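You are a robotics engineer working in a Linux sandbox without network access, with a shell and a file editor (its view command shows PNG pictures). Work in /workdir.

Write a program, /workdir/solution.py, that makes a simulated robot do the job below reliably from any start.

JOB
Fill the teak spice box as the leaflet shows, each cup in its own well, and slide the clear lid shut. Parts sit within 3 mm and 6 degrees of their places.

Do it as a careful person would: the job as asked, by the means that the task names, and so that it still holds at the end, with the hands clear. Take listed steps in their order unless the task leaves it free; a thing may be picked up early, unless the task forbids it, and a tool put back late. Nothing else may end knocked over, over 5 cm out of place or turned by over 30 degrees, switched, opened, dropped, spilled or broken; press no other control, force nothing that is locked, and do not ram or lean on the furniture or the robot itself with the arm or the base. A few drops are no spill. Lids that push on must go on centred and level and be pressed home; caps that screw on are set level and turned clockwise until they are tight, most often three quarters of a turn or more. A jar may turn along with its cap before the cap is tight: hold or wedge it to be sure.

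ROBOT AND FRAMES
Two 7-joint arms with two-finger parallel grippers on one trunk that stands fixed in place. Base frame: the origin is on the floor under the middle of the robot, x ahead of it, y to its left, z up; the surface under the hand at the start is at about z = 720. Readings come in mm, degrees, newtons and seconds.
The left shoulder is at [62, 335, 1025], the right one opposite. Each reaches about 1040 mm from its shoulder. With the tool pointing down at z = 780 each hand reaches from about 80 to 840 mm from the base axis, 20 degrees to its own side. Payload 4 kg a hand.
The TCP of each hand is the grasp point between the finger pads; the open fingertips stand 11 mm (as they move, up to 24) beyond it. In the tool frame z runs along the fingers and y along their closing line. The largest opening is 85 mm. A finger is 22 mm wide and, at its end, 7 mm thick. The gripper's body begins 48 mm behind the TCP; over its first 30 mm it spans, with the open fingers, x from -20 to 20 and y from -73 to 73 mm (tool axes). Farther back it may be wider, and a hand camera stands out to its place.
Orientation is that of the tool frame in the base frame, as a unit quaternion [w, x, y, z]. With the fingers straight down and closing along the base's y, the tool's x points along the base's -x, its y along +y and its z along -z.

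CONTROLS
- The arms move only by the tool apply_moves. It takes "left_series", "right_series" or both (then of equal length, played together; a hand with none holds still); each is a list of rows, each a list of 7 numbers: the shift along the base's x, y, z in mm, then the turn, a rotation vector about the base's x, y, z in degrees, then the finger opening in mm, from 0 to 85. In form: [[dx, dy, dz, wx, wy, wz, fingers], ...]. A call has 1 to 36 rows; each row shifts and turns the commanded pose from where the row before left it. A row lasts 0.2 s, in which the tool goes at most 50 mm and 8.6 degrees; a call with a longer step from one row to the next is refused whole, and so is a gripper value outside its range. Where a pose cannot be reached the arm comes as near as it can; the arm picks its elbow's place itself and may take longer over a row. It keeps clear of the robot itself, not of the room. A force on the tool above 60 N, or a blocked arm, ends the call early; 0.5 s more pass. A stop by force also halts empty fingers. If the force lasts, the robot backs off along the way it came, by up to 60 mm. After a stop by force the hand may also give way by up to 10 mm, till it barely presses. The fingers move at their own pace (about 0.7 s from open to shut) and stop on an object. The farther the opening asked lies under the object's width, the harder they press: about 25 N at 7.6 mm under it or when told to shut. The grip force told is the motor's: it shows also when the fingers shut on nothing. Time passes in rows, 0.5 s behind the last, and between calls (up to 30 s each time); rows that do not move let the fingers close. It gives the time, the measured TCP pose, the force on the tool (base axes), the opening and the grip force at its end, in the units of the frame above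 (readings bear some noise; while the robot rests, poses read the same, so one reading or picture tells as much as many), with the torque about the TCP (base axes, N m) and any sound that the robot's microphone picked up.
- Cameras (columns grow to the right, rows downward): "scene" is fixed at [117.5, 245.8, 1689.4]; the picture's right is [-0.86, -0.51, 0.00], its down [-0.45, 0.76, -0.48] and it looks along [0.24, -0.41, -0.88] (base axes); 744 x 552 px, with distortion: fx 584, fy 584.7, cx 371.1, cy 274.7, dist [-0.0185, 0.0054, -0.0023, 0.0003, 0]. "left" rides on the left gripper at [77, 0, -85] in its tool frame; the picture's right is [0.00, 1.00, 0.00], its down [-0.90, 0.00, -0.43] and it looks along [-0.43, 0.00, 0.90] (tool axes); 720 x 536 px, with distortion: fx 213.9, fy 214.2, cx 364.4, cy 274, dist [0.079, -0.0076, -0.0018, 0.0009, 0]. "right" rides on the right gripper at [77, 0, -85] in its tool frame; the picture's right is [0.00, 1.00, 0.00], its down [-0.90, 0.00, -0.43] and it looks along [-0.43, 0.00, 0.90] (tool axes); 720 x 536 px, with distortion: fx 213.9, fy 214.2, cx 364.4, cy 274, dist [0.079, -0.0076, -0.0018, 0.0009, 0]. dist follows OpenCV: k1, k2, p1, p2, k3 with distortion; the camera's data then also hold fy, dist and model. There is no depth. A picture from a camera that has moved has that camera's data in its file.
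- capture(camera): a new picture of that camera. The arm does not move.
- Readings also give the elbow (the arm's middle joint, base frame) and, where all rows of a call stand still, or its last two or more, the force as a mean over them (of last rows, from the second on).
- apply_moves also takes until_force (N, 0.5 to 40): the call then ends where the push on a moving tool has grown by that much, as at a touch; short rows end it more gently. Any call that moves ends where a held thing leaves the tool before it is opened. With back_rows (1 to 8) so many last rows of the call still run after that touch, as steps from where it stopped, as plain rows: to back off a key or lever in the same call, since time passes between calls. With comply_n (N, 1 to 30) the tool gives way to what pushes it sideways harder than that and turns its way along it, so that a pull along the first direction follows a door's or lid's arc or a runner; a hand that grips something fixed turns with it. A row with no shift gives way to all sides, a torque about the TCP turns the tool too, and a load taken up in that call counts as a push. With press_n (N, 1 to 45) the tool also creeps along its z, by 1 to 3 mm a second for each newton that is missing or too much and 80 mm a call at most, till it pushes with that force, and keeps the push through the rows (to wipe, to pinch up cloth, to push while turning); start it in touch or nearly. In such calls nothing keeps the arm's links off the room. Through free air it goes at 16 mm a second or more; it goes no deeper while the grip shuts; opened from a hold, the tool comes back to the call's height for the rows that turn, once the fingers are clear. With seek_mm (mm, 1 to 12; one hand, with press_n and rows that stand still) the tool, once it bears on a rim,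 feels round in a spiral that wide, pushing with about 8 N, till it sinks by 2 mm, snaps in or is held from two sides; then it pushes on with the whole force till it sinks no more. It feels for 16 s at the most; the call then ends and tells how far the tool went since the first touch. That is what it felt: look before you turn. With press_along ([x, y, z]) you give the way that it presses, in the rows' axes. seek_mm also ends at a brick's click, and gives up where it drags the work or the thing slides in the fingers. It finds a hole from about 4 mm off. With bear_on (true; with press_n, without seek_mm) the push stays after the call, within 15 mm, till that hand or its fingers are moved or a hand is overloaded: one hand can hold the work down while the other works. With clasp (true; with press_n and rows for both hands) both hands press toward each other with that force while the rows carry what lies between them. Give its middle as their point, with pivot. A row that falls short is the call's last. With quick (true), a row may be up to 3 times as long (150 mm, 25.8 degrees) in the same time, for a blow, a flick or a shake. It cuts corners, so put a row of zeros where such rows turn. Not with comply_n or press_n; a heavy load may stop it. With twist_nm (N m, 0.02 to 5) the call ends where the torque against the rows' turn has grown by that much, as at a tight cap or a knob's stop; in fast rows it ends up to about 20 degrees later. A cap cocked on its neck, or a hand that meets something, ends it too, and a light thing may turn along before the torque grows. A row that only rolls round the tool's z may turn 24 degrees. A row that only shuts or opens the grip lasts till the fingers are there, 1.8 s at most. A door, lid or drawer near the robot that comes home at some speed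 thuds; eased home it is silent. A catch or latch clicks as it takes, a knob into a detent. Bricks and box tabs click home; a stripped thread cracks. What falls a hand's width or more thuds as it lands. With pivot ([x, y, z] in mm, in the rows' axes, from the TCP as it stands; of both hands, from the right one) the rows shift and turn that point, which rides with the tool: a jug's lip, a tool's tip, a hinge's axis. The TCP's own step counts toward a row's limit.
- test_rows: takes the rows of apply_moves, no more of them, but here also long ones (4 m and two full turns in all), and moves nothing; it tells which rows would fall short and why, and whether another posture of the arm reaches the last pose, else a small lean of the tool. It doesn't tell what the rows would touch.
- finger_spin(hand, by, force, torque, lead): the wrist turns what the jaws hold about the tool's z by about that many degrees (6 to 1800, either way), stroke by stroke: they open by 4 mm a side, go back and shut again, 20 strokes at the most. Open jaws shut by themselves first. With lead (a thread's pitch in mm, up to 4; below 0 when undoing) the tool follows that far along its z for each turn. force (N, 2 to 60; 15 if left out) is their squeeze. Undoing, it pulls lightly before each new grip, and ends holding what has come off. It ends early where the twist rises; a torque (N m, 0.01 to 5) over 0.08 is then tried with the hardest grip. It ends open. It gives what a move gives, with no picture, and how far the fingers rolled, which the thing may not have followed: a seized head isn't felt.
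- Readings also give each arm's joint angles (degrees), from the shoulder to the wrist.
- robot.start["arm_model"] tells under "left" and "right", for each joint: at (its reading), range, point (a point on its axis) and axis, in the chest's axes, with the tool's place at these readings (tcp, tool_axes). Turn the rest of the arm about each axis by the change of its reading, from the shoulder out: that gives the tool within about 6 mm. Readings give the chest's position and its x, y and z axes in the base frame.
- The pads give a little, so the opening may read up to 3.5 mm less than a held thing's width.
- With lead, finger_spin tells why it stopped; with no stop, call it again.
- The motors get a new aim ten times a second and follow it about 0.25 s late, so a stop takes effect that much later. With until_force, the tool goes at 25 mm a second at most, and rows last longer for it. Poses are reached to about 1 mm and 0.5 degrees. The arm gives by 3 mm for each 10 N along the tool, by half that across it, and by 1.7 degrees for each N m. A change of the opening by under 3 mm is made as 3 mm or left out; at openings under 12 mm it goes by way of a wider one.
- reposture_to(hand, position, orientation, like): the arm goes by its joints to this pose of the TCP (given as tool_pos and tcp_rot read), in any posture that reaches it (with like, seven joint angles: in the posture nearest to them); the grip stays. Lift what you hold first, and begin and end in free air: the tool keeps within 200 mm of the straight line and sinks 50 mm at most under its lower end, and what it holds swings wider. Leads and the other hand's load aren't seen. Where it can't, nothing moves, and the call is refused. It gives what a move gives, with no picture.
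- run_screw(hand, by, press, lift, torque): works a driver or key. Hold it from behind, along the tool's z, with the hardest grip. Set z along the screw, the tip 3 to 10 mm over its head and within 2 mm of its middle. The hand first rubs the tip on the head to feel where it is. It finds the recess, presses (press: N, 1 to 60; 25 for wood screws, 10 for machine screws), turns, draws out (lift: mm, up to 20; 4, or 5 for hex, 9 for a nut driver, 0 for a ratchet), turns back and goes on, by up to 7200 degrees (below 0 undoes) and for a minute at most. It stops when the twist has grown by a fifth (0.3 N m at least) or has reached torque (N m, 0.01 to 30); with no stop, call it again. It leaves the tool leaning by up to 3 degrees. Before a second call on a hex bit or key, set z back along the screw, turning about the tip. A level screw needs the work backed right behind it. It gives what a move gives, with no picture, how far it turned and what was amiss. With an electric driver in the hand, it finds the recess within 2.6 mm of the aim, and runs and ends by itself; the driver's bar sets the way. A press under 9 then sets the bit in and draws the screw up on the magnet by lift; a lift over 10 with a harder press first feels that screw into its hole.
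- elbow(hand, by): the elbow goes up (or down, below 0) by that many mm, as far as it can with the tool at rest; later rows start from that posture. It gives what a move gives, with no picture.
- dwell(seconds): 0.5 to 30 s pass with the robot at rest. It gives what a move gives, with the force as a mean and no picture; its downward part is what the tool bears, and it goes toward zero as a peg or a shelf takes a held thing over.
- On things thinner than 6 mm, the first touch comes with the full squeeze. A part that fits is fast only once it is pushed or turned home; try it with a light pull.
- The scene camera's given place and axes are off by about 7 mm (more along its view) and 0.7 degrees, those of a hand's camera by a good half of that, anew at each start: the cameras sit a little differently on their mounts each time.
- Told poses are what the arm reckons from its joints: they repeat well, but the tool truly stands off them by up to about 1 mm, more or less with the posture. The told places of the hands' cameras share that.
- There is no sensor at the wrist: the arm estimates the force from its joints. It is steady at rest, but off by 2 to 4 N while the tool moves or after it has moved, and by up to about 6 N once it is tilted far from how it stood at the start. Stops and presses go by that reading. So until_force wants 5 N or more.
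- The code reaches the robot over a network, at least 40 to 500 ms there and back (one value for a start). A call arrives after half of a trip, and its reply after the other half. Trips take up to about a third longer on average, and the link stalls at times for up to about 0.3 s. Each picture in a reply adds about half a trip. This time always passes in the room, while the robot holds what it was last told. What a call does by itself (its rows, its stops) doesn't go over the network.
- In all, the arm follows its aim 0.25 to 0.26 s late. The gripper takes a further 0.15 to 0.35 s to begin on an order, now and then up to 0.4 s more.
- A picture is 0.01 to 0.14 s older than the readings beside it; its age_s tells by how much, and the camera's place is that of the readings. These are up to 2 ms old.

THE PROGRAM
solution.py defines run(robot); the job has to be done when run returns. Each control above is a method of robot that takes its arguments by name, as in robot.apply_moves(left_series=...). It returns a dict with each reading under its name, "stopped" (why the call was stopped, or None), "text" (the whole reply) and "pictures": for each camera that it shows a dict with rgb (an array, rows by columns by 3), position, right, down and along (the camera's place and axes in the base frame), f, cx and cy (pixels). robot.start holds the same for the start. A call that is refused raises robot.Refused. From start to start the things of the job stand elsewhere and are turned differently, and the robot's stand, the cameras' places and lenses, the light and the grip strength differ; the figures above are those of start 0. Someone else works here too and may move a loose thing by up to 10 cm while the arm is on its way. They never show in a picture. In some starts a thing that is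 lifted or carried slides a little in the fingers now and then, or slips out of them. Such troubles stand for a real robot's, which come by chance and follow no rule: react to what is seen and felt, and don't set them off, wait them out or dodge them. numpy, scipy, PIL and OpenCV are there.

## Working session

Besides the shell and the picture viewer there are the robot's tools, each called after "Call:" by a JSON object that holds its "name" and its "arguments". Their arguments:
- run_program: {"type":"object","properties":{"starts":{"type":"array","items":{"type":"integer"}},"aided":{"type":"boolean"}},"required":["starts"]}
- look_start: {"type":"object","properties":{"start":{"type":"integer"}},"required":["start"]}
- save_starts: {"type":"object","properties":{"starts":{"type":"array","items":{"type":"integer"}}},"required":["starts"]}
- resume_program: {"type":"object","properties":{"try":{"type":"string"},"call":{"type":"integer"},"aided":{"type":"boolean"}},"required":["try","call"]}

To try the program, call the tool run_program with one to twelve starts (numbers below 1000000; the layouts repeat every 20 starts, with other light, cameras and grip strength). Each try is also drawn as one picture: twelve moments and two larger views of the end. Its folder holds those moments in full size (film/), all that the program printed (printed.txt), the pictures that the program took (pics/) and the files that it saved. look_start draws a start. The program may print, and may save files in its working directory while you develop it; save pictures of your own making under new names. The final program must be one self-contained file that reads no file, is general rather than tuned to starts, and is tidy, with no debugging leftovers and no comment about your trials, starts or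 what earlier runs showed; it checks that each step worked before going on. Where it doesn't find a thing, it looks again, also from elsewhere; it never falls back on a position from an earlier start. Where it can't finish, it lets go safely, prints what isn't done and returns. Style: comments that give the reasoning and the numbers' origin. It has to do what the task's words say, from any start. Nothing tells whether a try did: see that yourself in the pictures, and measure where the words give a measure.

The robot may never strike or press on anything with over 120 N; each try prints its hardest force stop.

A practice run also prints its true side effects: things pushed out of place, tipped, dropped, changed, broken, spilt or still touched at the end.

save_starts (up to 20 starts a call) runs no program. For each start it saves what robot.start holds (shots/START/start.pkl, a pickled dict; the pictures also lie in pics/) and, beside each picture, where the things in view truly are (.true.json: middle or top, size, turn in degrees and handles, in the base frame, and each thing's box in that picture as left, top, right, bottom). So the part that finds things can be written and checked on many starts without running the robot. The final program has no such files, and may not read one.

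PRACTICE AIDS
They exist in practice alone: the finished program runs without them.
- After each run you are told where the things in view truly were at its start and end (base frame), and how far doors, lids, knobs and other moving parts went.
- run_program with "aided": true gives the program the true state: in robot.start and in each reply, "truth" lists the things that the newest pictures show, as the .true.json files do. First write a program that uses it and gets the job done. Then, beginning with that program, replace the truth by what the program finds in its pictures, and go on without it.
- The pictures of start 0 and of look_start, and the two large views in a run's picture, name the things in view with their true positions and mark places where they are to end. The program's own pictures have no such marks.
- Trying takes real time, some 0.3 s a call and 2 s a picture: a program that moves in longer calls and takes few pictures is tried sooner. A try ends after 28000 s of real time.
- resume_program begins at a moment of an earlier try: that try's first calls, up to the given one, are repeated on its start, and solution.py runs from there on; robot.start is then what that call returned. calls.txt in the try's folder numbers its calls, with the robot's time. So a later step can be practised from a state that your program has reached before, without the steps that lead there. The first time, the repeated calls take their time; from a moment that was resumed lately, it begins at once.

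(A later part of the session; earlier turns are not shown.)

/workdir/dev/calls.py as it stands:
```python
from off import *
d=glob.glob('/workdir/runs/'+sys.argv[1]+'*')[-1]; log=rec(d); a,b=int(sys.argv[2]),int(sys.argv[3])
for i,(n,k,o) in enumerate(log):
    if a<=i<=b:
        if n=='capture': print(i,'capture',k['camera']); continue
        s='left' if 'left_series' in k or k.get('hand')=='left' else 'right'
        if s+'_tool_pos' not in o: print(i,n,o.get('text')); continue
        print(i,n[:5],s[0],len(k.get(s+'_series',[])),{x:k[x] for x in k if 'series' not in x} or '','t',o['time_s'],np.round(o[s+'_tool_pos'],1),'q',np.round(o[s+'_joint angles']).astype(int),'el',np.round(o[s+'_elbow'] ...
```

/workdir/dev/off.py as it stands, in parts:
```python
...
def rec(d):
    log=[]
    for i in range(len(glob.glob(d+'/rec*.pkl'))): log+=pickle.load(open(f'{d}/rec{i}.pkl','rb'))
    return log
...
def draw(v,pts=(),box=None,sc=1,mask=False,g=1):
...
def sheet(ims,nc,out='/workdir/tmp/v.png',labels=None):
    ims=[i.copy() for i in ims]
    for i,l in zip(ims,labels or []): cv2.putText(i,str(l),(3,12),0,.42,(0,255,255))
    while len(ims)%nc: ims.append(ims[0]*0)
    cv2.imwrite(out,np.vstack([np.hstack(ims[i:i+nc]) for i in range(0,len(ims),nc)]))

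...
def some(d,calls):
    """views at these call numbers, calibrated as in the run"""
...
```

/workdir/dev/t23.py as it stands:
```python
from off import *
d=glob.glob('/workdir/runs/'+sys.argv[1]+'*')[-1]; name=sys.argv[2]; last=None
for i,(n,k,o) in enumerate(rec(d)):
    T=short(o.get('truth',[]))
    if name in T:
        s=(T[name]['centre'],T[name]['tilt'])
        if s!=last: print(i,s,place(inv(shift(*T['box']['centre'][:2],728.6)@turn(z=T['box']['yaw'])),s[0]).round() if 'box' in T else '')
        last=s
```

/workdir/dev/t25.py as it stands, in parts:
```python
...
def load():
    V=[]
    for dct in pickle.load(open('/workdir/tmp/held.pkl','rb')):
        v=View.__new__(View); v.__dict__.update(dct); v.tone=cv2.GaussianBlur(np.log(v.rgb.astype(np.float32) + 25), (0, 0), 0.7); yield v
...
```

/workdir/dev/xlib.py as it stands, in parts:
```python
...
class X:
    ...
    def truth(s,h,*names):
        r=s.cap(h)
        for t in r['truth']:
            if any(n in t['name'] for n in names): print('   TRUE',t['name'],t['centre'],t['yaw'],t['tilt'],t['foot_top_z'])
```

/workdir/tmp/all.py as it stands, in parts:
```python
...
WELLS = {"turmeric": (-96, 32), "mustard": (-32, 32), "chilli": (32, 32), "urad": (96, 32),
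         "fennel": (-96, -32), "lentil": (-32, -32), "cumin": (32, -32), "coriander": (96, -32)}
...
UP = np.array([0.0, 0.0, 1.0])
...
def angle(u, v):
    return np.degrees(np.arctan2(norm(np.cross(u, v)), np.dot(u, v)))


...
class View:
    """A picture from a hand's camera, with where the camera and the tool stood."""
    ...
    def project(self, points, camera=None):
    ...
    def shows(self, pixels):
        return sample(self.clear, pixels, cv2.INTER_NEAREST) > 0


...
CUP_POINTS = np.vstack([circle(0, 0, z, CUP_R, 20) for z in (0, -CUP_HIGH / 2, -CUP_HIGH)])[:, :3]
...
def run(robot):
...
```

Call:
{"name": "run_program", "arguments": {"starts": [42,45,47,48,50,54], "aided": true}}

```text
start 42: the program ran to its end; ended at 1904 s after 829 calls; force stops 0; side effects: none; picture: runs/014_start42/film.png
truly, at the start (base frame, mm): teak spice box middle [474.0, -170.0, 759.0], turned -85.0 degrees; turmeric cup middle [318.0, -146.0, 738.0], turned 134.0 degrees; mustard cup middle [475.0, 184.0, 747.0], turned -79.0 degrees; chilli cup middle [462.0, 92.0, 747.0], turned 153.0 degrees; urad cup middle [623.0, -107.0, 738.0], turned -19.0 degrees; fennel cup middle [310.0, 201.0, 742.0], turned -32.0 degrees; lentil cup middle [344.0, -63.0, 744.0], turned -84.0 degrees; cumin cup middle [572.0, 118.0, 744.0], turned 49.0 degrees; coriander cup middle [388.0, 61.0, 747.0], turned 178.0 degrees; clear sliding lid middle [584.0, -499.0, 747.0], turned -110.0 degrees; spice box board middle [477.0, -205.0, 728.0], turned -85.0 degrees; spice box leaflet middle [809.0, -161.0, 853.0], turned -86.0 degrees
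truly, at the end (base frame, mm): teak spice box middle [474.0, -171.0, 759.0], turned -85.0 degrees; turmeric cup middle [499.0, -72.0, 755.0], turned 138.0 degrees; mustard cup middle [504.0, -136.0, 755.0], turned -88.0 degrees; chilli cup middle [509.0, -199.0, 755.0], turned 145.0 degrees; urad cup middle [514.0, -264.0, 755.0], turned -175.0 degrees; fennel cup middle [434.0, -77.0, 755.0], turned 90.0 degrees; lentil cup middle [440.0, -141.0, 755.0], turned -51.0 degrees; cumin cup middle [445.0, -205.0, 755.0], turned 37.0 degrees; coriander cup middle [450.0, -269.0, 755.0], turned 42.0 degrees; clear sliding lid middle [584.0, -499.0, 747.0], turned -110.0 degrees
Setback: TEST drop fennel. Looking again.
Setback: TEST drop coriander. Looking again.
Setback: the urad is not in its well. Looking again.
Setback: the urad is not in its well. Looking again.
Setback: the urad is not in its well. Looking again.
Setback: the urad is not in its well. Looking again.
Setback: the urad is not in its well. Looking again.
Setback: the cup has not stayed in its well. Looking again.
Setback: the urad is not in its well. Looking again.
Not done. Cups not in their wells: none.

start 45: the program ran to its end; ended at 959 s after 426 calls; force stops 0; side effects: spice urad is still touched; picture: runs/014_start45/film.png
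truly, at the start (base frame, mm): teak spice box middle [449.0, -90.0, 759.0], turned -89.0 degrees; turmeric cup middle [285.0, 95.0, 738.0], turned 23.0 degrees; mustard cup middle [439.0, 187.0, 747.0], turned 18.0 degrees; chilli cup middle [283.0, 202.0, 738.0], turned 49.0 degrees; urad cup middle [570.0, -103.0, 744.0], turned 8.0 degrees; fennel cup middle [371.0, 256.0, 747.0], turned -89.0 degrees; lentil cup middle [272.0, -77.0, 738.0], turned -171.0 degrees; cumin cup middle [516.0, 183.0, 747.0], turned -89.0 degrees; coriander cup middle [443.0, 257.0, 747.0], turned -89.0 degrees; clear sliding lid middle [380.0, -417.0, 747.0], turned 70.0 degrees; spice box board middle [449.0, -125.0, 728.0], turned -89.0 degrees; spice box leaflet middle [781.0, -264.0, 853.0], turned -96.0 degrees
truly, at the end (base frame, mm): teak spice box middle [449.0, -90.0, 759.0], turned -89.0 degrees; turmeric cup middle [291.0, -202.0, 738.0], turned 147.0 degrees; mustard cup middle [481.0, -57.0, 755.0], turned 4.0 degrees; chilli cup middle [481.0, -121.0, 755.0], turned 5.0 degrees; urad cup middle [388.0, 166.0, 805.0], turned -92.0 degrees; fennel cup middle [483.0, -186.0, 755.0], turned -102.0 degrees; lentil cup middle [272.0, -77.0, 738.0], turned -171.0 degrees; cumin cup middle [516.0, 183.0, 747.0], turned -89.0 degrees; coriander cup middle [478.0, 6.0, 755.0], turned -103.0 degrees; clear sliding lid middle [380.0, -417.0, 747.0], turned 70.0 degrees; spice box board middle [449.0, -125.0, 728.0], turned -89.0 degrees; small teal t-shirt middle [488.0, -907.0, 755.0], its own corners (two of the hem, then the upper outer ends) [[414.0, -905.0, 722.0], [479.0, -900.0, 721.0], [544.0, -995.0, 721.0], [429.0, -824.0, 721.0]], the middle of its top edge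 [579.0, -925.0, 722.0], 21% lying open
Setback: TEST drop turmeric. Looking again.
Setback: the cup is not where it was. Looking again.
Setback: TEST drop fennel. Looking again.
Setback: the right hand did not arrive: stopped in row 5 (right hand): the held thing left the tool; the commanded pose is now the measured one. Looking again.
Setback: the right hand did not arrive: stopped in row 6 (right hand): the held thing left the tool; the commanded pose is now the measured one. Looking again.
Setback: the left hand did not arrive: it fell short. Looking again.
Setback: the left hand did not arrive: it fell short. Looking again.
Setback: the left hand did not arrive: it fell short. Looking again.
Setback: the left hand did not arrive: it fell short. Looking again.
The hand could not be cleared away: the left hand did not arrive: it fell short.
Not done. Cups not in their wells: fennel, lentil, cumin, coriander.

start 47: the program crashed; ended at 547 s after 236 calls; force stops 0; side effects: none; picture: runs/014_start47/film.png
truly, at the start (base frame, mm): teak spice box middle [436.0, -114.0, 759.0], turned -85.0 degrees; turmeric cup middle [290.0, -71.0, 738.0], turned 139.0 degrees; mustard cup middle [507.0, 249.0, 747.0], turned 42.0 degrees; chilli cup middle [328.0, 212.0, 747.0], turned 111.0 degrees; urad cup middle [553.0, 48.0, 742.0], turned -129.0 degrees; fennel cup middle [259.0, 134.0, 738.0], turned 119.0 degrees; lentil cup middle [419.0, 82.0, 747.0], turned -85.0 degrees; cumin cup middle [516.0, 140.0, 747.0], turned -167.0 degrees; coriander cup middle [366.0, 142.0, 747.0], turned 117.0 degrees; clear sliding lid middle [415.0, -407.0, 746.0], turned -149.0 degrees; spice box leaflet middle [744.0, -121.0, 853.0], turned -95.0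 degrees; spice box board middle [439.0, -149.0, 728.0], turned -85.0 degrees
truly, at the end (base frame, mm): teak spice box middle [436.0, -114.0, 759.0], turned -85.0 degrees; turmeric cup middle [459.0, -16.0, 755.0], turned 147.0 degrees; mustard cup middle [285.0, -83.0, 742.0], turned -168.0 degrees; chilli cup middle [328.0, 212.0, 747.0], turned 111.0 degrees; urad cup middle [553.0, 48.0, 742.0], turned -129.0 degrees; fennel cup middle [259.0, 134.0, 738.0], turned 119.0 degrees; lentil cup middle [419.0, 82.0, 747.0], turned -85.0 degrees; cumin cup middle [516.0, 140.0, 747.0], turned -167.0 degrees; coriander cup middle [366.0, 142.0, 747.0], turned 117.0 degrees; clear sliding lid middle [415.0, -407.0, 746.0], turned -149.0 degrees; small teal t-shirt middle [523.0, -921.0, 755.0], its own corners (two of the hem, then the upper outer ends) [[448.0, -923.0, 722.0], [513.0, -914.0, 721.0], [584.0, -1005.0, 721.0], [458.0, -841.0, 721.0]], the middle of its top edge [614.0, -933.0, 722.0], 21% lying open
ain.
Setback: TEST drop mustard. Looking again.
Setback: the fingers did not close on the cup. Looking again.
Setback: the cup is not where it was. Looking again.
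solution.py:449: RuntimeWarning: Degrees of freedom <= 0 for slice
  mean, scatter = best.mean(0), 0.8 * np.cov(best.T) + 0.2 * scatter
  c *= np.true_divide(1, fact)
  c *= np.true_divide(1, fact)
Traceback (most recent call last):
  File "solution.py", line 1672, in run
    try: _run(r)
         ~~~~^^^
  File "solution.py", line 1627, in run
    done = job.work()
  File "solution.py", line 1612, in work
    self.survey()
    ~~~~~~~~~~~^^
  File "solution.py", line 1315, in survey
    scene.find_cups(views)
    ~~~~~~~~~~~~~~~^^^^^^^
  File "solution.py", line 911, in find_cups
    fallen = [self.refit_cup(self.views_onto(views, cup), cup, 2) for cup in fallen]
              ~~~~~~~~~~~~~~^^^^^^^^^^^^^^^^^^^^^^^^^^^^^^^^^^^^^
  File "solution.py", line 848, in refit_cup
    return search(views, cup_edges, upright, spread, posture=posture)[0]
           ~~~~~~^^^^^^^^^^^^^^^^^^^^^^^^^^^^^^^^^^^^^^^^^^^^^^^^^^^^
  File "solution.py", line 443, in search
    steps = np.vstack([mean, chance.multivariate_normal(mean, scatter, tries)])
                             ~~~~~~~~~~~~~~~~~~~~~~~~~~^^^^^^^^^^^^^^^^^^^^^^
  File "numpy/random/_generator.pyx", line 3918, in numpy.random._generator.Generator.multivariate_normal
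numpy.linalg.LinAlgError: SVD did not converge

start 48: the program ran to its end; ended at 661 s after 343 calls; force stops 0; side effects: none; picture: runs/014_start48/film.png
truly, at the start (base frame, mm): teak spice box middle [402.0, -204.0, 759.0], turned -93.0 degrees; turmeric cup middle [354.0, -20.0, 747.0], turned -93.0 degrees; mustard cup middle [528.0, 121.0, 747.0], turned -22.0 degrees; chilli cup middle [354.0, 45.0, 747.0], turned -72.0 degrees; urad cup middle [597.0, -53.0, 738.0], turned 31.0 degrees; fennel cup middle [343.0, 156.0, 747.0], turned -87.0 degrees; lentil cup middle [257.0, -109.0, 738.0], turned 25.0 degrees; cumin cup middle [501.0, 48.0, 747.0], turned -93.0 degrees; coriander cup middle [438.0, 91.0, 747.0], turned 36.0 degrees; clear sliding lid middle [421.0, -531.0, 749.0], turned -93.0 degrees; spice box board middle [414.0, -255.0, 728.0], turned -93.0 degrees; spice box leaflet middle [737.0, -331.0, 853.0], turned -102.0 degrees
truly, at the end (base frame, mm): teak spice box middle [402.0, -204.0, 759.0], turned -93.0 degrees; turmeric cup middle [440.0, -111.0, 755.0], turned -126.0 degrees; mustard cup middle [436.0, -175.0, 755.0], turned -42.0 degrees; chilli cup middle [432.0, -238.0, 755.0], turned -76.0 degrees; urad cup middle [428.0, -303.0, 755.0], turned 28.0 degrees; fennel cup middle [376.0, -107.0, 755.0], turned -150.0 degrees; lentil cup middle [372.0, -171.0, 755.0], turned 7.0 degrees; cumin cup middle [369.0, -235.0, 755.0], turned -96.0 degrees; coriander cup middle [365.0, -298.0, 755.0], turned 106.0 degrees; clear sliding lid middle [421.0, -531.0, 749.0], turned -93.0 degrees; spice box board middle [414.0, -255.0, 728.0], turned -93.0 degrees; spice box leaflet middle [737.0, -331.0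, 853.0], turned -102.0 degrees
Setback: the left hand did not arrive: stopped in row 5 (left hand): the held thing left the tool; the commanded pose is now the measured one. Looking again.
Setback: the left hand did not arrive: stopped in row 5 (left hand): the held thing left the tool; the commanded pose is now the measured one. Looking again.
Setback: TEST drop coriander. Looking again.
All eight cups are in their wells and the lid is shut.

start 50: the program ran to its end; ended at 1467 s after 707 calls; force stops 0; side effects: none; picture: runs/014_start50/film.png
truly, at the start (base frame, mm): teak spice box middle [453.0, -181.0, 759.0], turned -91.0 degrees; turmeric cup middle [299.0, -165.0, 738.0], turned 98.0 degrees; mustard cup middle [366.0, 86.0, 747.0], turned 130.0 degrees; chilli cup middle [475.0, 193.0, 747.0], turned 2.0 degrees; urad cup middle [620.0, 5.0, 738.0], turned 158.0 degrees; fennel cup middle [310.0, 186.0, 738.0], turned 23.0 degrees; lentil cup middle [298.0, -9.0, 738.0], turned -2.0 degrees; cumin cup middle [591.0, 175.0, 742.0], turned 101.0 degrees; coriander cup middle [525.0, 61.0, 747.0], turned 168.0 degrees; clear sliding lid middle [497.0, -483.0, 749.0], turned -43.0 degrees; spice box board middle [452.0, -216.0, 728.0], turned -91.0 degrees; spice box leaflet middle [776.0, -200.0, 853.0], turned -88.0 degrees
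truly, at the end (base frame, mm): teak spice box middle [453.0, -181.0, 759.0], turned -91.0 degrees; turmeric cup middle [486.0, -85.0, 755.0], turned 111.0 degrees; mustard cup middle [486.0, -150.0, 755.0], turned -143.0 degrees; chilli cup middle [484.0, -214.0, 755.0], turned -14.0 degrees; urad cup middle [484.0, -278.0, 755.0], turned 157.0 degrees; fennel cup middle [422.0, -84.0, 755.0], turned -8.0 degrees; lentil cup middle [421.0, -148.0, 755.0], turned -33.0 degrees; cumin cup middle [409.0, 60.0, 751.0], turned -180.0 degrees; coriander cup middle [290.0, -201.0, 738.0], turned 126.0 degrees; clear sliding lid middle [497.0, -483.0, 749.0], turned -43.0 degrees
Setback: TEST drop mustard. Looking again.
Setback: the cup is not where it was. Looking again.
Setback: TEST drop cumin. Looking again.
Setback: the cup is not where it was. Looking again.
Setback: the cup is not where it was. Looking again.
Setback: the cup is not where it was. Looking again.
Setback: the cup is not where it was. Looking again.
Setback: the cup is not where it was. Looking again.
Setback: the cup is not where it was. Looking again.
Not done. Cups not in their wells: cumin, coriander.

start 54: the program ran to its end; ended at 1102 s after 457 calls; force stops 0; side effects: none; picture: runs/014_start54/film.png
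truly, at the start (base frame, mm): teak spice box middle [420.0, -148.0, 759.0], turned -87.0 degrees; turmeric cup middle [256.0, -139.0, 738.0], turned -33.0 degrees; mustard cup middle [497.0, 222.0, 747.0], turned 171.0 degrees; chilli cup middle [283.0, 104.0, 743.0], turned -78.0 degrees; urad cup middle [539.0, 55.0, 743.0], turned -122.0 degrees; fennel cup middle [362.0, 123.0, 747.0], turned 39.0 degrees; lentil cup middle [264.0, -6.0, 738.0], turned 18.0 degrees; cumin cup middle [431.0, 131.0, 747.0], turned -99.0 degrees; coriander cup middle [402.0, 199.0, 747.0], turned -87.0 degrees; clear sliding lid middle [504.0, -451.0, 748.0], turned -41.0 degrees; spice box board middle [422.0, -183.0, 728.0], turned -87.0 degrees; spice box leaflet middle [786.0, -135.0, 853.0], turned -88.0 degrees
truly, at the end (base frame, mm): teak spice box middle [420.0, -148.0, 759.0], turned -87.0 degrees; turmeric cup middle [446.0, -50.0, 755.0], turned -15.0 degrees; mustard cup middle [450.0, -114.0, 755.0], turned -174.0 degrees; chilli cup middle [454.0, -177.0, 755.0], turned -119.0 degrees; urad cup middle [457.0, -241.0, 755.0], turned -170.0 degrees; fennel cup middle [384.0, -53.0, 755.0], turned -25.0 degrees; lentil cup middle [387.0, -118.0, 755.0], turned -10.0 degrees; cumin cup middle [390.0, -181.0, 755.0], turned -108.0 degrees; coriander cup middle [394.0, -244.0, 755.0], turned -146.0 degrees; clear sliding lid middle [504.0, -451.0, 748.0], turned -41.0 degrees; small teal t-shirt middle [483.0, -941.0, 755.0], its own corners (two of the hem, then the upper outer ends) [[408.0, -941.0, 722.0], [473.0, -934.0, 721.0], [541.0, -1027.0, 721.0], [421.0, -859.0, 721.0]], the middle of its top edge [574.0, -956.0, 722.0], 21% lying open
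Setback: the left hand did not arrive: stopped in row 6 (left hand): the held thing left the tool; the commanded pose is now the measured one. Looking again.
Setback: TEST drop urad. Looking again.
Setback: the cup is not where it was. Looking again.
Setback: the right hand did not arrive: stopped in row 12 (right hand): the held thing left the tool; the commanded pose is now the measured one. Looking again.
Setback: the left hand did not arrive: stopped in row 14 (left hand): the held thing left the tool; the commanded pose is now the measured one. Looking again.
All eight cups are in their wells and the lid is shut.
```

```bash
cd /workdir/runs; grep -E "SETBACK|relay|colours|seated\? urad|fallen" 014_start42/log.txt | cut -c1-150 | sed -n '8,50p'
```

```text
[142] relay fennel right 42.83 48.00 [  0. -90.   0.] [-18.   0. -18.] [ 290. -198.  742.] [-0. -1.  0.]
[183] seated? urad 5 0.78 0.78 [-0.4 -0.2  0.1]
[183] colours 8 {'tur': 1.0, 'mus': 0.7, 'chi': 0.2, 'ura': 0.4, 'cor': 0.2, 'len': 0.6, 'cum': 0.2, 'fen': inf}
[183] fallen [ 293.4 -181.7  742. ] [0. 1. 0.]
[183] fallen [ 188.5 -517.8  753.5] [-0.1  1.  -0. ]
[183] fallen [302.4 -77.1 758.9] [ 0.9  0.1 -0.3]
[183] fallen [ 704.3 -346.5  773.1] [-0.7 -0.  -0.7]
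[183] fallen [221.5 367.3 747.8] [ 0.9 -0.  -0.5]
[183] relay fennel left 10.69 58.00 [  0. -30.   0.] [-6.5  0.  -0.7] [ 290. -180.  756.] [0. 0. 1.]
[228] seated? urad 4 0.73 0.73 [-0.6 -0.2 -1.4]
[228] colours 8 {'tur': 1.0, 'mus': 0.4, 'chi': 0.2, 'ura': 0.2, 'fen': 0.4, 'len': 0.6, 'cor': 0.4, 'cum': 0.4}
[295] SETBACK TEST drop coriander
[323] seated? urad 7 0.69 0.70 [-0.6  0.2 -0.2]
[323] colours 8 {'tur': 0.7, 'mus': 0.6, 'chi': 0.3, 'ura': 0.6, 'fen': 0.4, 'len': 0.1, 'cum': 0.5, 'cor': 3.1}
[355] seated? urad 2 0.60 0.66 [-2.7  0.6  0.2]
[355] colours 8 {'tur': 2.1, 'mus': 1.2, 'chi': 0.8, 'cor': 3.1, 'fen': 0.7, 'len': 1.1, 'cum': 0.5, 'ura': 0.9}
[355] SETBACK the urad is not in its well
[385] seated? urad 5 0.77 0.77 [-0.6 -0.2  0.2]
[385] colours 8 {'tur': 1.0, 'mus': 0.6, 'chi': 0.1, 'ura': 0.3, 'fen': 0.4, 'len': 0.2, 'cum': 0.5, 'cor': 3.5}
[390] seated? urad 2 0.53 0.63 [-2.7  1.   0.2]
[390] colours 8 {'tur': 2.9, 'mus': 1.5, 'chi': 0.6, 'cor': 3.3, 'fen': 1.0, 'len': 1.5, 'cum': 0.5, 'ura': 0.9}
[390] SETBACK the urad is not in its well
[414] seated? urad 4 0.73 0.73 [-0.5 -0.1 -0.8]
[414] colours 8 {'tur': 0.9, 'mus': 0.5, 'chi': 0.3, 'cor': 3.2, 'fen': 0.4, 'len': 0.8, 'cum': 0.5, 'ura': 1.1}
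[414] relay coriander left 10.59 58.00 [ 0. 15.  0.] [8.4 0.  2.1] [ 310. -260.  756.] [0. 0. 1.]
[457] seated? urad 7 0.13 0.27 [ 5.6 -0.8 -0.5]
[457] colours 8 {'tur': 0.7, 'mus': 0.7, 'chi': 0.3, 'fen': 0.3, 'len': 0.1, 'cum': 0.4, 'cor': 3.5, 'ura': 0.5}
[475] seated? urad 1 0.66 0.68 [ 1.2  0.6 -0.2]
[479] seated? urad 2 0.80 0.80 [-0.1 -0.7  0.5]
[479] colours 8 {'tur': 1.6, 'mus': 0.9, 'chi': 0.9, 'cor': 3.2, 'fen': 0.6, 'len': 1.1, 'cum': 0.5, 'ura': 0.9}
[479] SETBACK the urad is not in its well
[507] seated? urad 5 0.78 0.78 [ 0.8 -0.1 -0. ]
[507] colours 9 {'tur': 1.0, 'mus': 0.6, 'chi': 0.1, 'ura': 0.3, 'fen': 0.5, 'len': 0.1, 'cum': 0.5, 'cor': 3.5}
[511] seated? urad 2 0.54 0.63 [-1.1  1.9  1.7]
[511] colours 8 {'tur': 2.8, 'mus': 1.5, 'chi': 0.7, 'cor': 3.2, 'fen': 1.0, 'len': 1.5, 'cum': 0.5, 'ura': 1.0}
[511] SETBACK the urad is not in its well
[541] seated? urad 4 0.73 0.73 [ 0.7 -0.2 -0.6]
[541] colours 8 {'tur': 1.0, 'mus': 0.5, 'chi': 0.2, 'cor': 3.2, 'fen': 0.3, 'len': 1.0, 'cum': 0.5, 'ura': 1.1}
[541] relay coriander left 10.59 58.00 [ 0. 15.  0.] [8.4 0.  2.1] [ 310. -260.  756.] [0. 0. 1.]
[587] seated? urad 6 0.15 0.39 [ 5.6 -0.9 -0.6]
[587] colours 8 {'tur': 0.7, 'mus': 0.6, 'chi': 0.4, 'fen': 0.4, 'len': 0.2, 'cum': 0.5, 'cor': 3.6, 'ura': 0.6}
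[607] seated? urad 1 0.65 0.65 [ 1.1 -0.1  0.9]
[611] seated? urad 2 0.80 0.80 [-0.3 -0.2  0.8]
```

```bash
cd /workdir/dev; python3 t23.py 014_start42 coriander | tail -2; cat > crop.py <<'E'
from off import *
# crop.py RUN name a b : crops of a thing in the captures between calls a and b
def crops(run,name,a,b,r=35,sc=3,n=6):
    d=glob.glob('/workdir/runs/'+run+'*')[-1]; caps=[i for i,(k,_,o) in enumerate(rec(d)) if k=='capture' and a<=i<=b]
    V=[v for v in some(d,caps) if name in v.truth]; ims=[];lab=[]
    V=[v for v in V if v.shows(v.project(np.array(v.truth[name]['centre'])))]
    for v in sorted(sorted(V,key=lambda v:angle(UP,v.eye-v.truth[name]['centre']))[:n],key=lambda v:v.call):
        p=np.array(v.truth[name]['centre']); c=v.project(p); ims.append(draw(v,[],(c[0]-r,c[1]-r,2*r,2*r),sc)); lab.append(f"{v.call} {name} {v.truth[name]['tilt']} a{angle(UP,v.eye-p):.0f}")
    return ims,lab
if __name__=='__main__':
    ims,lab=crops(sys.argv[1],sys.argv[2],int(sys.argv[3]),int(sys.argv[4])); sheet(ims,6,labels=lab)
E
python3 crop.py 014_start42 coriander 296 323
```

```text
819 ([451.0, -269.0, 756.0], 177) [ 96. -31.  27.]
821 ([450.0, -269.0, 755.0], 180) [ 96. -32.  26.]
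```

View /workdir/tmp/v.png

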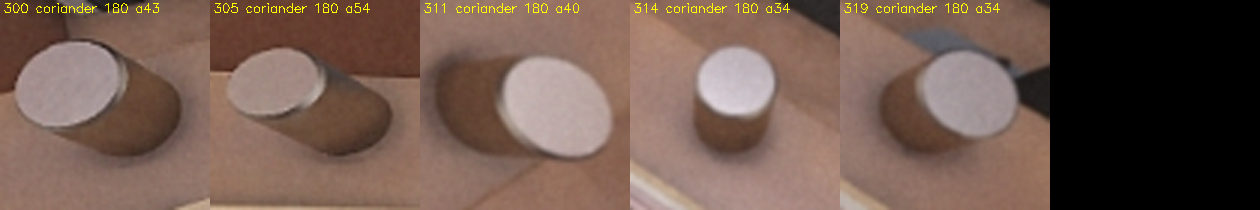

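```bash
cd /workdir/dev; grep -E "plan (urad|cori|must)|cup refit|in hand" ../runs/014_start42/log.txt | awk -F'[][]' '($2>322&&$2<350)||($2>456&&$2<476)' | cut -c1-110; cat > t37.py <<'E'
from crop import *
I=[];L=[]
for n,a,b in(('coriander',323,350),('urad',457,476),('mustard',45,70),('cumin',250,280)):
    i,l=crops('014_start42',n,a,b,70,1.5); 
    while len(i)<6: i.append(i[0]*0); l.append('')
    I+=i;L+=l
i,l=crops('014_start42','urad',430,457); I+=i;L+=l
sheet(I,6,labels=L)
E
python3 t37.py
```

```text
[323] plan coriander right 9.03 58.00 10.00 -45.00
[326] cup refit 0.64 [ 0.8 -0.2  1. ] 0.00
[328] cup refit 0.53 [0.8 0.3 1. ] 0.00
[334] in hand [ 0.2 -0.1 -0.3] 3.74 0.74
[337] in hand [0. 0. 0.] -0.00 0.59
[339] in hand [0. 0. 3.] -0.00 0.33
[342] in hand [-3.8 -0.  -2.7] -12.74 0.80
[345] in hand [0. 0. 0.] -0.00 0.53
[347] in hand [-0.  0.  2.] -0.00 0.33
[457] plan urad right 10.23 58.00 10.00 45.00
[460] cup refit 0.56 [ 1.2 -0.1  1.5] 0.00
[462] cup refit 0.56 [ 0.5 -0.1  1.5] 0.00
[469] in hand [-0.3  0.4  0.2] -1.32 0.73
[472] in hand [-0. -0. -7.] -0.00 0.35
```

View /workdir/tmp/v.png

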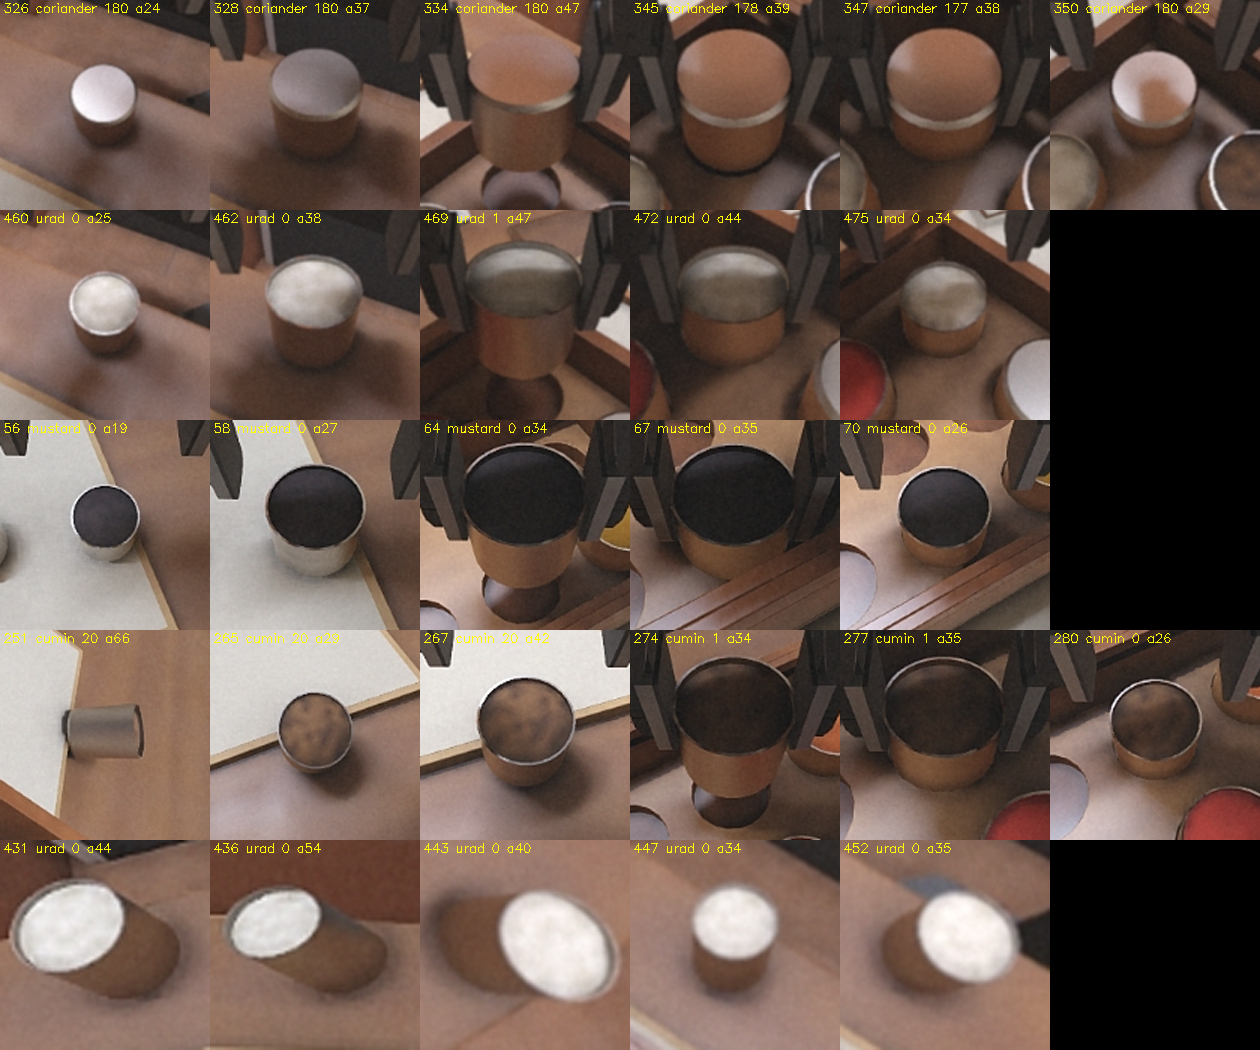

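```bash
cd /workdir/runs; for s in 45 47 50 54; do echo == $s; grep -E "SETBACK|relay|fallen|cup refit" 014_start$s/log.txt | grep -B3 -E "SETBACK|relay" | grep -v "^--" | cut -c1-130 | head -44; done
```

```text
== 45
[32] cup refit 0.56 [ 1.4 -0.5  2.3] 0.00
[35] cup refit 0.59 [0.8 0.2 2.3] 0.00
[42] SETBACK TEST drop turmeric
[90] cup refit 0.75 [-0.4  0.  -1.1] 0.00
[107] cup refit 0.65 [ 0.5 -1.1  1. ] 0.00
[109] cup refit 0.03 [-0.1 -1.4  1. ] 0.00
[109] SETBACK the cup is not where it was
[162] cup refit 0.60 [0.4 1.3 1.6] 0.00
[181] cup refit 0.56 [-0.2 -0.7  1.2] 0.00
[183] cup refit 0.65 [-0.2 -0.9  1.2] 0.00
[190] SETBACK TEST drop fennel
[218] fallen [285.9  35.1 742. ] [-0.9 -0.5  0. ]
[218] relay coriander left 7.84 58.00 [ 0. -0.  0.] [5. 0. 4.] [ 290. -200.  756.] [0. 0. 1.]
[262] fallen [245.  200.7 759.2] [ 0.8 -0.1 -0.6]
[265] cup refit 0.62 [-0.2  0.8  2.6] 25.16
[267] cup refit 0.55 [0.8 0.9 2.7] 26.67
[272] SETBACK the right hand did not arrive: stopped in row 5 (right hand): the held thing left the tool; the commanded pose is no
[305] fallen [ 263.1 -341.5  775.6] [ 0.8  0.  -0.6]
[307] cup refit 0.65 [0.6 1.4 1.7] 0.00
[309] cup refit 0.61 [0.7 1.3 1.7] 0.00
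[314] SETBACK the right hand did not arrive: stopped in row 6 (right hand): the held thing left the tool; the commanded pose is no
[343] fallen [ 626.8 -100.1  742. ] [1. 0. 0.]
[346] cup refit 0.65 [0.7 1.5 2.3] 0.00
[348] cup refit 0.59 [0.9 1.6 2.3] 0.00
[361] relay fennel left 23.68 58.00 [ 0. 90.  0.] [ 13.   0. -18.] [410.  122.  750.6] [-0. -1.  0.]
[365] cup refit 0.45 [-1.3 -0.2 -0. ] 90.00
[368] cup refit 0.47 [-1.5 -0.4 -0. ] 90.00
[406] fallen [411.6 145.2 746.6] [-0.  0. -1.]
[406] relay fennel left 32.44 58.00 [   0. -135.    0.] [ -9.2   0.  -31.7] [390.  142.  750.6] [-0. -1.  0.]
[410] cup refit 0.37 [-2.3 -7.   0. ] 180.00
[412] cup refit 0.29 [-1.7 -5.2  0. ] 180.00
[418] SETBACK the left hand did not arrive: it fell short
[420] SETBACK the left hand did not arrive: it fell short
[422] SETBACK the left hand did not arrive: it fell short
[424] SETBACK the left hand did not arrive: it fell short
== 47
[30] cup refit 0.59 [-0.2  0.1  0.9] 0.00
[32] cup refit 0.56 [-1.3 -0.   0.9] 0.00
[37] SETBACK the right hand did not arrive: stopped in row 15 (right hand): the held thing left the tool; the commanded pose is no
[72] cup refit 0.62 [ 0.1 -0.3  0.4] 0.00
[74] cup refit 0.67 [-0.3 -0.8  0.4] 0.00
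[81] SETBACK TEST drop mustard
[109] fallen [402.9 -85.  766.6] [-0.1 -0.  -1. ]
[109] relay mustard right 33.08 58.00 [   0. -135.    0.] [ -9.2   0.  -31.7] [ 290. -258.  742.] [-0. -1.  0.]
[114] cup refit 0.51 [ 2.7 -1.3  3.7] 175.50
[116] cup refit 0.56 [ 3.5 -3.8  2.9] 174.25
[119] SETBACK the fingers did not close on the cup
[156] fallen [402.1 -89.1 761.2] [-0.8 -0.5  0.2]
[156] relay mustard left 22.35 58.00 [ 0. 75.  0.] [ 12.6   0.  -13.1] [ 290. -158.  742.] [-0. -1.  0.]
[162] cup refit 0.56 [-0.9  0.1  1.8] 74.41
[164] cup refit 0.57 [-1.2 -0.4  3.7] 74.86
[200] fallen [ 289.6 -144.   742. ] [-0. -1.  0.]
[200] relay mustard left 16.43 58.00 [ 0. 60.  0.] [11.3  0.  -8.5] [ 290. -180.  756.] [0. 0. 1.]
[205] cup refit 0.36 [ 0.8 -0.3  0. ] 90.00
[207] cup refit 0.04 [ 0.1 -0.7  0. ] 90.00
[207] SETBACK the cup is not where it was
== 50
[36] cup refit 0.66 [ 0.4 -0.4  0.4] 0.00
[52] cup refit 0.66 [ 0.2 -0.4 -1. ] 0.00
[54] cup refit 0.70 [ 0.1 -0.3 -1. ] 0.00
[62] SETBACK TEST drop mustard
[87] fallen [ 489.  -144.2  765.1] [-0.9 -0.3 -0.4]
[87] fallen [272.9 217.4 778.4] [ 0.8  0.  -0.6]
[87] relay mustard right 26.90 58.00 [  0. -90.   0.] [-18.   0. -18.] [ 290. -158.  742.] [-0. -1.  0.]
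[92] cup refit 0.55 [ 0.2 -0.5  1.6] 110.20
[134] cup refit 0.34 [-6.2 -1.6  3.4] 34.42
[136] cup refit 0.24 [-4.8 -1.4  3.5] 38.90
[136] SETBACK the cup is not where it was
[168] fallen [ 290.2 -139.3  742. ] [-0. -1.  0.]
[168] relay mustard left 16.78 58.00 [ 0. 60.  0.] [11.3  0.  -8.5] [ 290. -160.  756.] [0. 0. 1.]
[298] cup refit 0.65 [0.4 0.2 0.8] 0.00
[316] cup refit 0.74 [ 1.6  0.5 -0.8] 22.15
[318] cup refit 0.67 [2.6 0.8 0.5] 15.38
[327] SETBACK TEST drop cumin
[357] fallen [ 639.1 -183.   738. ] [-0.  0. -1.]
[357] relay cumin left 32.35 58.00 [   0. -135.    0.] [ -9.2   0.  -31.7] [410.   42.  750.6] [-0. -1.  0.]
[361] cup refit 0.80 [0.6 0.1 0. ] 180.00
[364] cup refit 0.80 [0.8 0.2 0. ] 180.00
[402] fallen [408.3  63.9 746.6] [-0. -0. -1.]
[402] relay cumin left 32.11 58.00 [  0. 135.   0.] [  9.2   0.  -31.7] [410.   42.  750.6] [-0. -1.  0.]
[407] cup refit 0.31 [0.7 0.3 0. ] 180.00
[409] cup refit 0.17 [-1.   0.3  0. ] 180.00
[409] SETBACK the cup is not where it was
[440] fallen [410.1  59.9 753.4] [-0. -0. -1.]
[440] relay cumin left 32.11 58.00 [  0. 135.   0.] [  9.2   0.  -31.7] [410.   42.  750.6] [-0. -1.  0.]
[446] cup refit 0.31 [-3.4  4.2 -6.8] 180.00
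[448] cup refit 0.17 [-3.5  4.1 -6.8] 180.00
[448] SETBACK the cup is not where it was
[479] cup refit 0.54 [-0.2  0.7 -1. ] 0.00
[482] cup refit 0.60 [-0.6  0.4 -1. ] 0.00
[496] cup refit 0.27 [ 3.5 10.4 -6.2] 0.00
[496] SETBACK the cup is not where it was
[523] relay coriander left 5.04 58.00 [ 0. -0.  0.] [0. 0. 4.] [ 290. -200.  756.] [0. 0. 1.]
[527] cup refit 0.54 [ 2.1 -0.8  2.6] 2.68
[529] cup refit 0.52 [1.1 0.1 1.5] 2.03
[566] fallen [413.1  61.7 752.7] [ 0.3  0.1 -1. ]
[566] relay cumin left 32.29 58.00 [   0. -135.    0.] [ -9.2   0.  -31.7] [410.   42.  750.6] [-0. -1.  0.]
[569] cup refit 0.32 [-8.7 -1.3 -0.4] 168.67
[572] cup refit 0.23 [-10.6  -3.8  -6.9] 180.00
[572] SETBACK the cup is not where it was
[605] cup refit 0.55 [ 0.4 -0.1  1.4] 0.00
== 54
[35] cup refit 0.69 [0.9 0.2 0.2] 0.00
[49] cup refit 0.66 [-0.4 -0.1  2.2] 0.00
[52] cup refit 0.69 [-0.5  0.1  2.2] 0.00
[57] SETBACK the left hand did not arrive: stopped in row 6 (left hand): the held thing left the tool; the commanded pose is now t
[86] fallen [551.3 221.3 742. ] [ 1. -0.  0.]
[86] fallen [253.9  96.  751. ] [1.  0.3 0. ]
[86] relay mustard left 17.88 58.00 [ 0. 60.  0.] [11.3  0.  -8.5] [310. 280. 756.] [0. 0. 1.]
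[148] cup refit 0.63 [0.4 0.5 1.4] 21.20
[164] cup refit 0.60 [ 1.4 -0.2  4.1] 20.35
[166] cup refit 0.57 [1.5 0.  4. ] 26.81
[174] SETBACK TEST drop urad
[202] relay urad right 14.86 49.50 [-9. -0.  0.] [0. 2. 6.] [ 590. -100.  756.] [0. 0. 1.]
[207] cup refit 0.56 [ 0.  -1.8  0.5] 23.01
[248] cup refit 0.50 [1.3 0.7 2.3] 0.00
[250] cup refit 0.03 [ 0.7 -0.2  2.3] 0.00
[250] SETBACK the cup is not where it was
[285] cup refit 0.56 [0.2 1.2 2.2] 0.00
[300] cup refit 0.61 [ 0.7 -0.6 -0.2] 0.00
[302] cup refit 0.68 [ 0.7 -0.4 -0.2] 0.00
[307] SETBACK the right hand did not arrive: stopped in row 12 (right hand): the held thing left the tool; the commanded pose is n
[382] cup refit 0.68 [-0.   0.6  0.8] 0.00
[396] cup refit 0.51 [0.7 0.9 2.6] 0.00
[398] cup refit 0.62 [0.2 0.5 2.6] 0.00
[403] SETBACK the left hand did not arrive: stopped in row 14 (left hand): the held thing left the tool; the commanded pose is now
```

```bash
cd /workdir/dev; grep -E "SETBACK|colours|plan" ../runs/014_start45/log.txt | cut -c1-140 | head -24; for n in turmeric urad; do python3 t23.py 014_start45 $n | awk 'NR==1||/^(4[2-9]|27[2-9]|31[4-9]|19[0-5]|3[789][0-9]) /' | head -8; done; python3 calls.py 014_start45 412 422 | cut -c1-220; cat ../runs/01[34]_*/log.txt | grep colours | awk -F'[][]' '$2<40' | cut -c1-130
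```

```text
[30] colours 8 {'len': 0.3, 'tur': 0.4, 'mus': 0.2, 'chi': 0.3, 'ura': 0.3, 'cum': 0.1, 'fen': 0.3, 'cor': 0.3}
[30] plan turmeric right 6.48 58.00 0.00 -45.00
[42] SETBACK TEST drop turmeric
[68] colours 8 {'len': 0.3, 'cor': 3.4, 'mus': 0.4, 'ura': 0.1, 'cum': 0.5, 'chi': 0.2, 'fen': 0.4, 'tur': 3.3}
[68] plan turmeric left 7.65 58.00 0.00 -135.00
[86] plan mustard left 4.14 58.00 0.00 -120.00
[102] plan chilli right 5.04 58.00 0.00 -60.00
[109] SETBACK the cup is not where it was
[140] colours 8 {'tur': 3.2, 'mus': 0.2, 'len': 0.2, 'ura': 1.7, 'chi': 0.3, 'cum': 0.1, 'cor': 3.3, 'fen': 0.4}
[140] plan chilli right 4.06 58.00 0.00 -60.00
[157] plan urad right 6.71 58.00 0.00 -45.00
[176] plan fennel left 7.40 58.00 0.00 -135.00
[190] SETBACK TEST drop fennel
[218] colours 8 {'tur': 3.4, 'mus': 0.4, 'chi': 0.1, 'cor': 2.2, 'fen': 5.5, 'len': 0.3, 'cum': 0.1, 'ura': 0.2}
[262] colours 8 {'tur': 3.3, 'mus': 0.3, 'chi': 0.3, 'len': 0.4, 'fen': 5.0, 'cum': 0.4, 'ura': 0.2, 'cor': 2.9}
[262] plan urad right 6.71 58.00 0.00 -45.00
[272] SETBACK the right hand did not arrive: stopped in row 5 (right hand): the held thing left the tool; the commanded pose is now the meas
[305] colours 7 {'tur': 3.2, 'mus': 0.1, 'chi': 0.3, 'len': 0.2, 'cor': 2.5, 'ura': 0.7, 'cum': 0.2}
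[305] plan urad right 6.71 58.00 0.00 -45.00
[314] SETBACK the right hand did not arrive: stopped in row 6 (right hand): the held thing left the tool; the commanded pose is now the meas
[343] colours 7 {'tur': 3.4, 'mus': 0.4, 'chi': 0.1, 'ura': 1.9, 'len': 0.3, 'cor': 2.7, 'cum': 0.1}
[343] plan urad right 6.71 58.00 0.00 -45.00
[406] colours 7 {'tur': 3.4, 'mus': 0.3, 'chi': 0.3, 'ura': 1.1, 'len': 0.2, 'cum': 0.5, 'cor': 2.9}
[418] SETBACK the left hand did not arrive: it fell short
0 ([285.0, 95.0, 738.0], 0) [-188. -161.    9.]
0 ([570.0, -103.0, 744.0], 22) [ 15. 121.  15.]
272 ([626.0, -100.0, 742.0], 90) [ 13. 177.  13.]
372 ([626.0, -96.0, 757.0], 90) [  9. 177.  28.]
373 ([408.0, 140.0, 774.0], 90) [-231.  -37.   45.]
374 ([411.0, 140.0, 775.0], 90) [-231.  -34.   46.]
375 ([411.0, 140.0, 751.0], 90) [-231.  -34.   22.]
412 capture left
413 apply l 2  t 940.0 [402.  135.  790.6] q [  81   47   25  128   70   29 -161] el [ 114   24 1308] F [-0.9  0.7  0.5] op 57.9 
414 apply l 7 {'until_force': 6.0} t 942.2 [401.6 135.3 760.5] q [  82   53   26  127   74   25 -168] el [ 110   -4 1275] F [-1.1  0.5  0.5] op 57.9 
415 apply l 1  t 944.0 [401.6 135.1 760.3] q [  82   53   27  127   74   25 -169] el [ 110   -4 1275] F [-1.5  1.7 -0.2] op 35.8 
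416 apply l 5  t 945.7 [401.8 135.  775.3] q [  82   50   26  128   72   26 -165] el [ 112    9 1292] F [-1.8 -0.3 -2.9] op 35.8 
417 apply l 20  t 951.2 [389.4 172.1 784.5] q [  39   74   76  132   92 -110 -175] el [ 383   84 1135] F [-3.  -2.2 -2.9] op 35.8 
418 apply l 2  t 952.1 [388.8 172.9 784.6] q [  38   76   77  132   92 -114 -175] el [ 389   85 1120] F [-2.4 -2.  -3.8] op 35.8 
419 apply l 1  t 953.0 [388.8 172.9 784.7] q [  38   76   77  132   92 -114 -175] el [ 389   85 1120] F [-2.4 -2.  -3.6] op 35.8 
420 apply l 4  t 953.8 [388.6 173.2 789.7] q [  39   78   81  132   92 -117 -175] el [ 388   79 1106] F [-1.1  0.1 -3. ] op 35.8 
421 apply l 1  t 954.7 [388.7 173.2 789.9] q [  39   78   81  132   92 -117 -175] el [ 388   79 1107] F [-1.   0.2 -2.9] op 35.8 
422 apply l 4  t 955.5 [387.7 174.1 800.9] q [  39   76   82  132   94 -117 -176] el [ 385   80 1119] F [-3.2 -1.4 -4.4] op 35.8 
[27] colours 8 {'ura': 0.3, 'tur': 0.3, 'len': 0.7, 'chi': 0.4, 'mus': 0.4, 'cum': 0.6, 'fen': 0.7, 'cor': 0.2}
[27] colours 10 {'ura': 0.5, 'tur': 0.7, 'chi': 0.2, 'mus': 0.3, 'len': 0.3, 'fen': 0.2, 'cor': 0.1, 'cum': 0.1}
[28] colours 8 {'ura': 0.5, 'tur': 0.3, 'chi': 0.3, 'len': 0.1, 'mus': 0.2, 'fen': 0.0, 'cum': 0.3, 'cor': 0.2}
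[30] colours 8 {'ura': 0.6, 'chi': 0.2, 'tur': 0.4, 'len': 0.3, 'mus': 0.2, 'fen': 0.2, 'cum': 0.2, 'cor': 0.1}
[30] colours 8 {'ura': 0.6, 'mus': 0.9, 'chi': 1.0, 'len': 1.5, 'tur': 2.3, 'fen': 0.6, 'cum': 0.5, 'cor': 0.6}
[27] colours 8 {'len': 0.7, 'tur': 1.0, 'cum': 0.5, 'mus': 0.4, 'chi': 0.3, 'ura': 0.2, 'fen': 0.1, 'cor': 0.4}
[31] colours 8 {'ura': 0.4, 'chi': 0.2, 'mus': 0.4, 'tur': 1.0, 'len': 0.4, 'fen': 0.3, 'cor': 0.3, 'cum': 0.5}
[30] colours 8 {'len': 0.3, 'tur': 0.4, 'mus': 0.2, 'chi': 0.3, 'ura': 0.3, 'cum': 0.1, 'fen': 0.3, 'cor': 0.3}
[27] colours 8 {'ura': 0.2, 'tur': 0.3, 'len': 0.1, 'mus': 0.2, 'chi': 0.2, 'fen': 0.1, 'cum': 0.2, 'cor': 0.2}
[30] colours 8 {'ura': 0.6, 'len': 0.4, 'chi': 0.5, 'cum': 0.5, 'mus': 0.4, 'tur': 0.2, 'fen': 0.1, 'cor': 0.1}
[30] colours 8 {'ura': 0.4, 'tur': 1.0, 'len': 0.1, 'mus': 0.5, 'chi': 0.2, 'fen': 0.2, 'cor': 0.9, 'cum': 0.2}
[28] colours 8 {'tur': 0.2, 'len': 1.1, 'ura': 0.7, 'chi': 0.5, 'mus': 0.3, 'cum': 0.3, 'fen': 0.2, 'cor': 0.1}
```

```bash
cd /workdir/dev; cat > gather.py <<'E'
from off import *
# small crops of all views of standing cups, with truth
out=[]
class C: pass
for d in sorted(glob.glob('/workdir/runs/01[234]_*'))[int(sys.argv[1])::2]:
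    log=rec(d); caps=[i for i,(k,_,o) in enumerate(log) if k=='capture']; del log
    for j in range(0,len(caps),40):
      for v in some(d,caps[j:j+40]):
        for n in WELLS:
            t=v.truth.get(n)
            if not t or 28<t['tilt']<150 or (t['tilt']<90 and n not in('urad','mustard','cumin','coriander')): continue
            p=np.array(t['centre'])+[0,0,18]
            if angle(UP,v.eye-p)>58 or not v.shows(v.project(p)): continue
            c=v.project(p); r=int(norm(v.project(p+CUP_POINTS)-c,axis=1).max()+14); o=c.astype(int)-r
            M=np.float32([[1,0,-o[0]],[0,1,-o[1]]])
            out.append(dict(run=d[-11:],call=v.call,name=n,tilt=t['tilt'],p=p,rgb=cv2.warpAffine(v.rgb,M,(2*r,2*r)),clear=cv2.warpAffine(v.clear,M,(2*r,2*r)),camera=v.camera,focal=v.focal,middle=v.middle-o,dist=v.dist,tool=v.tool,opening=v.opening))
pickle.dump(out,open(f'/workdir/tmp/crops{sys.argv[1]}.pkl','wb')); print(len(out),sum(o['tilt']>90 for o in out))
E
(python3 gather.py 0 & python3 gather.py 1; wait); cat > t38.py <<'E'
from off import *
S=sum((pickle.load(open(f'/workdir/tmp/crops{i}.pkl','rb')) for i in(0,1)),[])
def mk(o):
    v=View.__new__(View); v.__dict__.update(o); v.blurred_edges={}; v.tone=cv2.GaussianBlur(np.log(v.rgb.astype(np.float32)+25),(0,0),0.7); return v
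if __name__=='__main__':
    rng=np.random.default_rng(0)
    def close(o): return norm(o['camera'][:3,3]-o['p'])<165 and norm(o['tool'][:2,3]-o['p'][:2])<25
    U=[o for o in S if o['tilt']>90 and close(o)]; N=[o for o in S if o['tilt']<90 and close(o) and o['name']=='urad' and o['opening']>50]
    print(len(U),len(N)); I=[];L=[]
    U=[o for o in U if o['run'][-2:]!='42']+[o for o in U if o['run'][-2:]=='42' and o['opening']>50]
    for o in U[:12]+N[:18]:
        v=mk(o); c=v.project(v.p); I.append(draw(v,[],(c[0]-52,c[1]-60,105,105),2)); L.append(f"{v.run[-2:]} {v.call} {v.tilt}")
    sheet(I,6,labels=L)
E
python3 t38.py
```

```text
1316 106
1587 128
30 21
```

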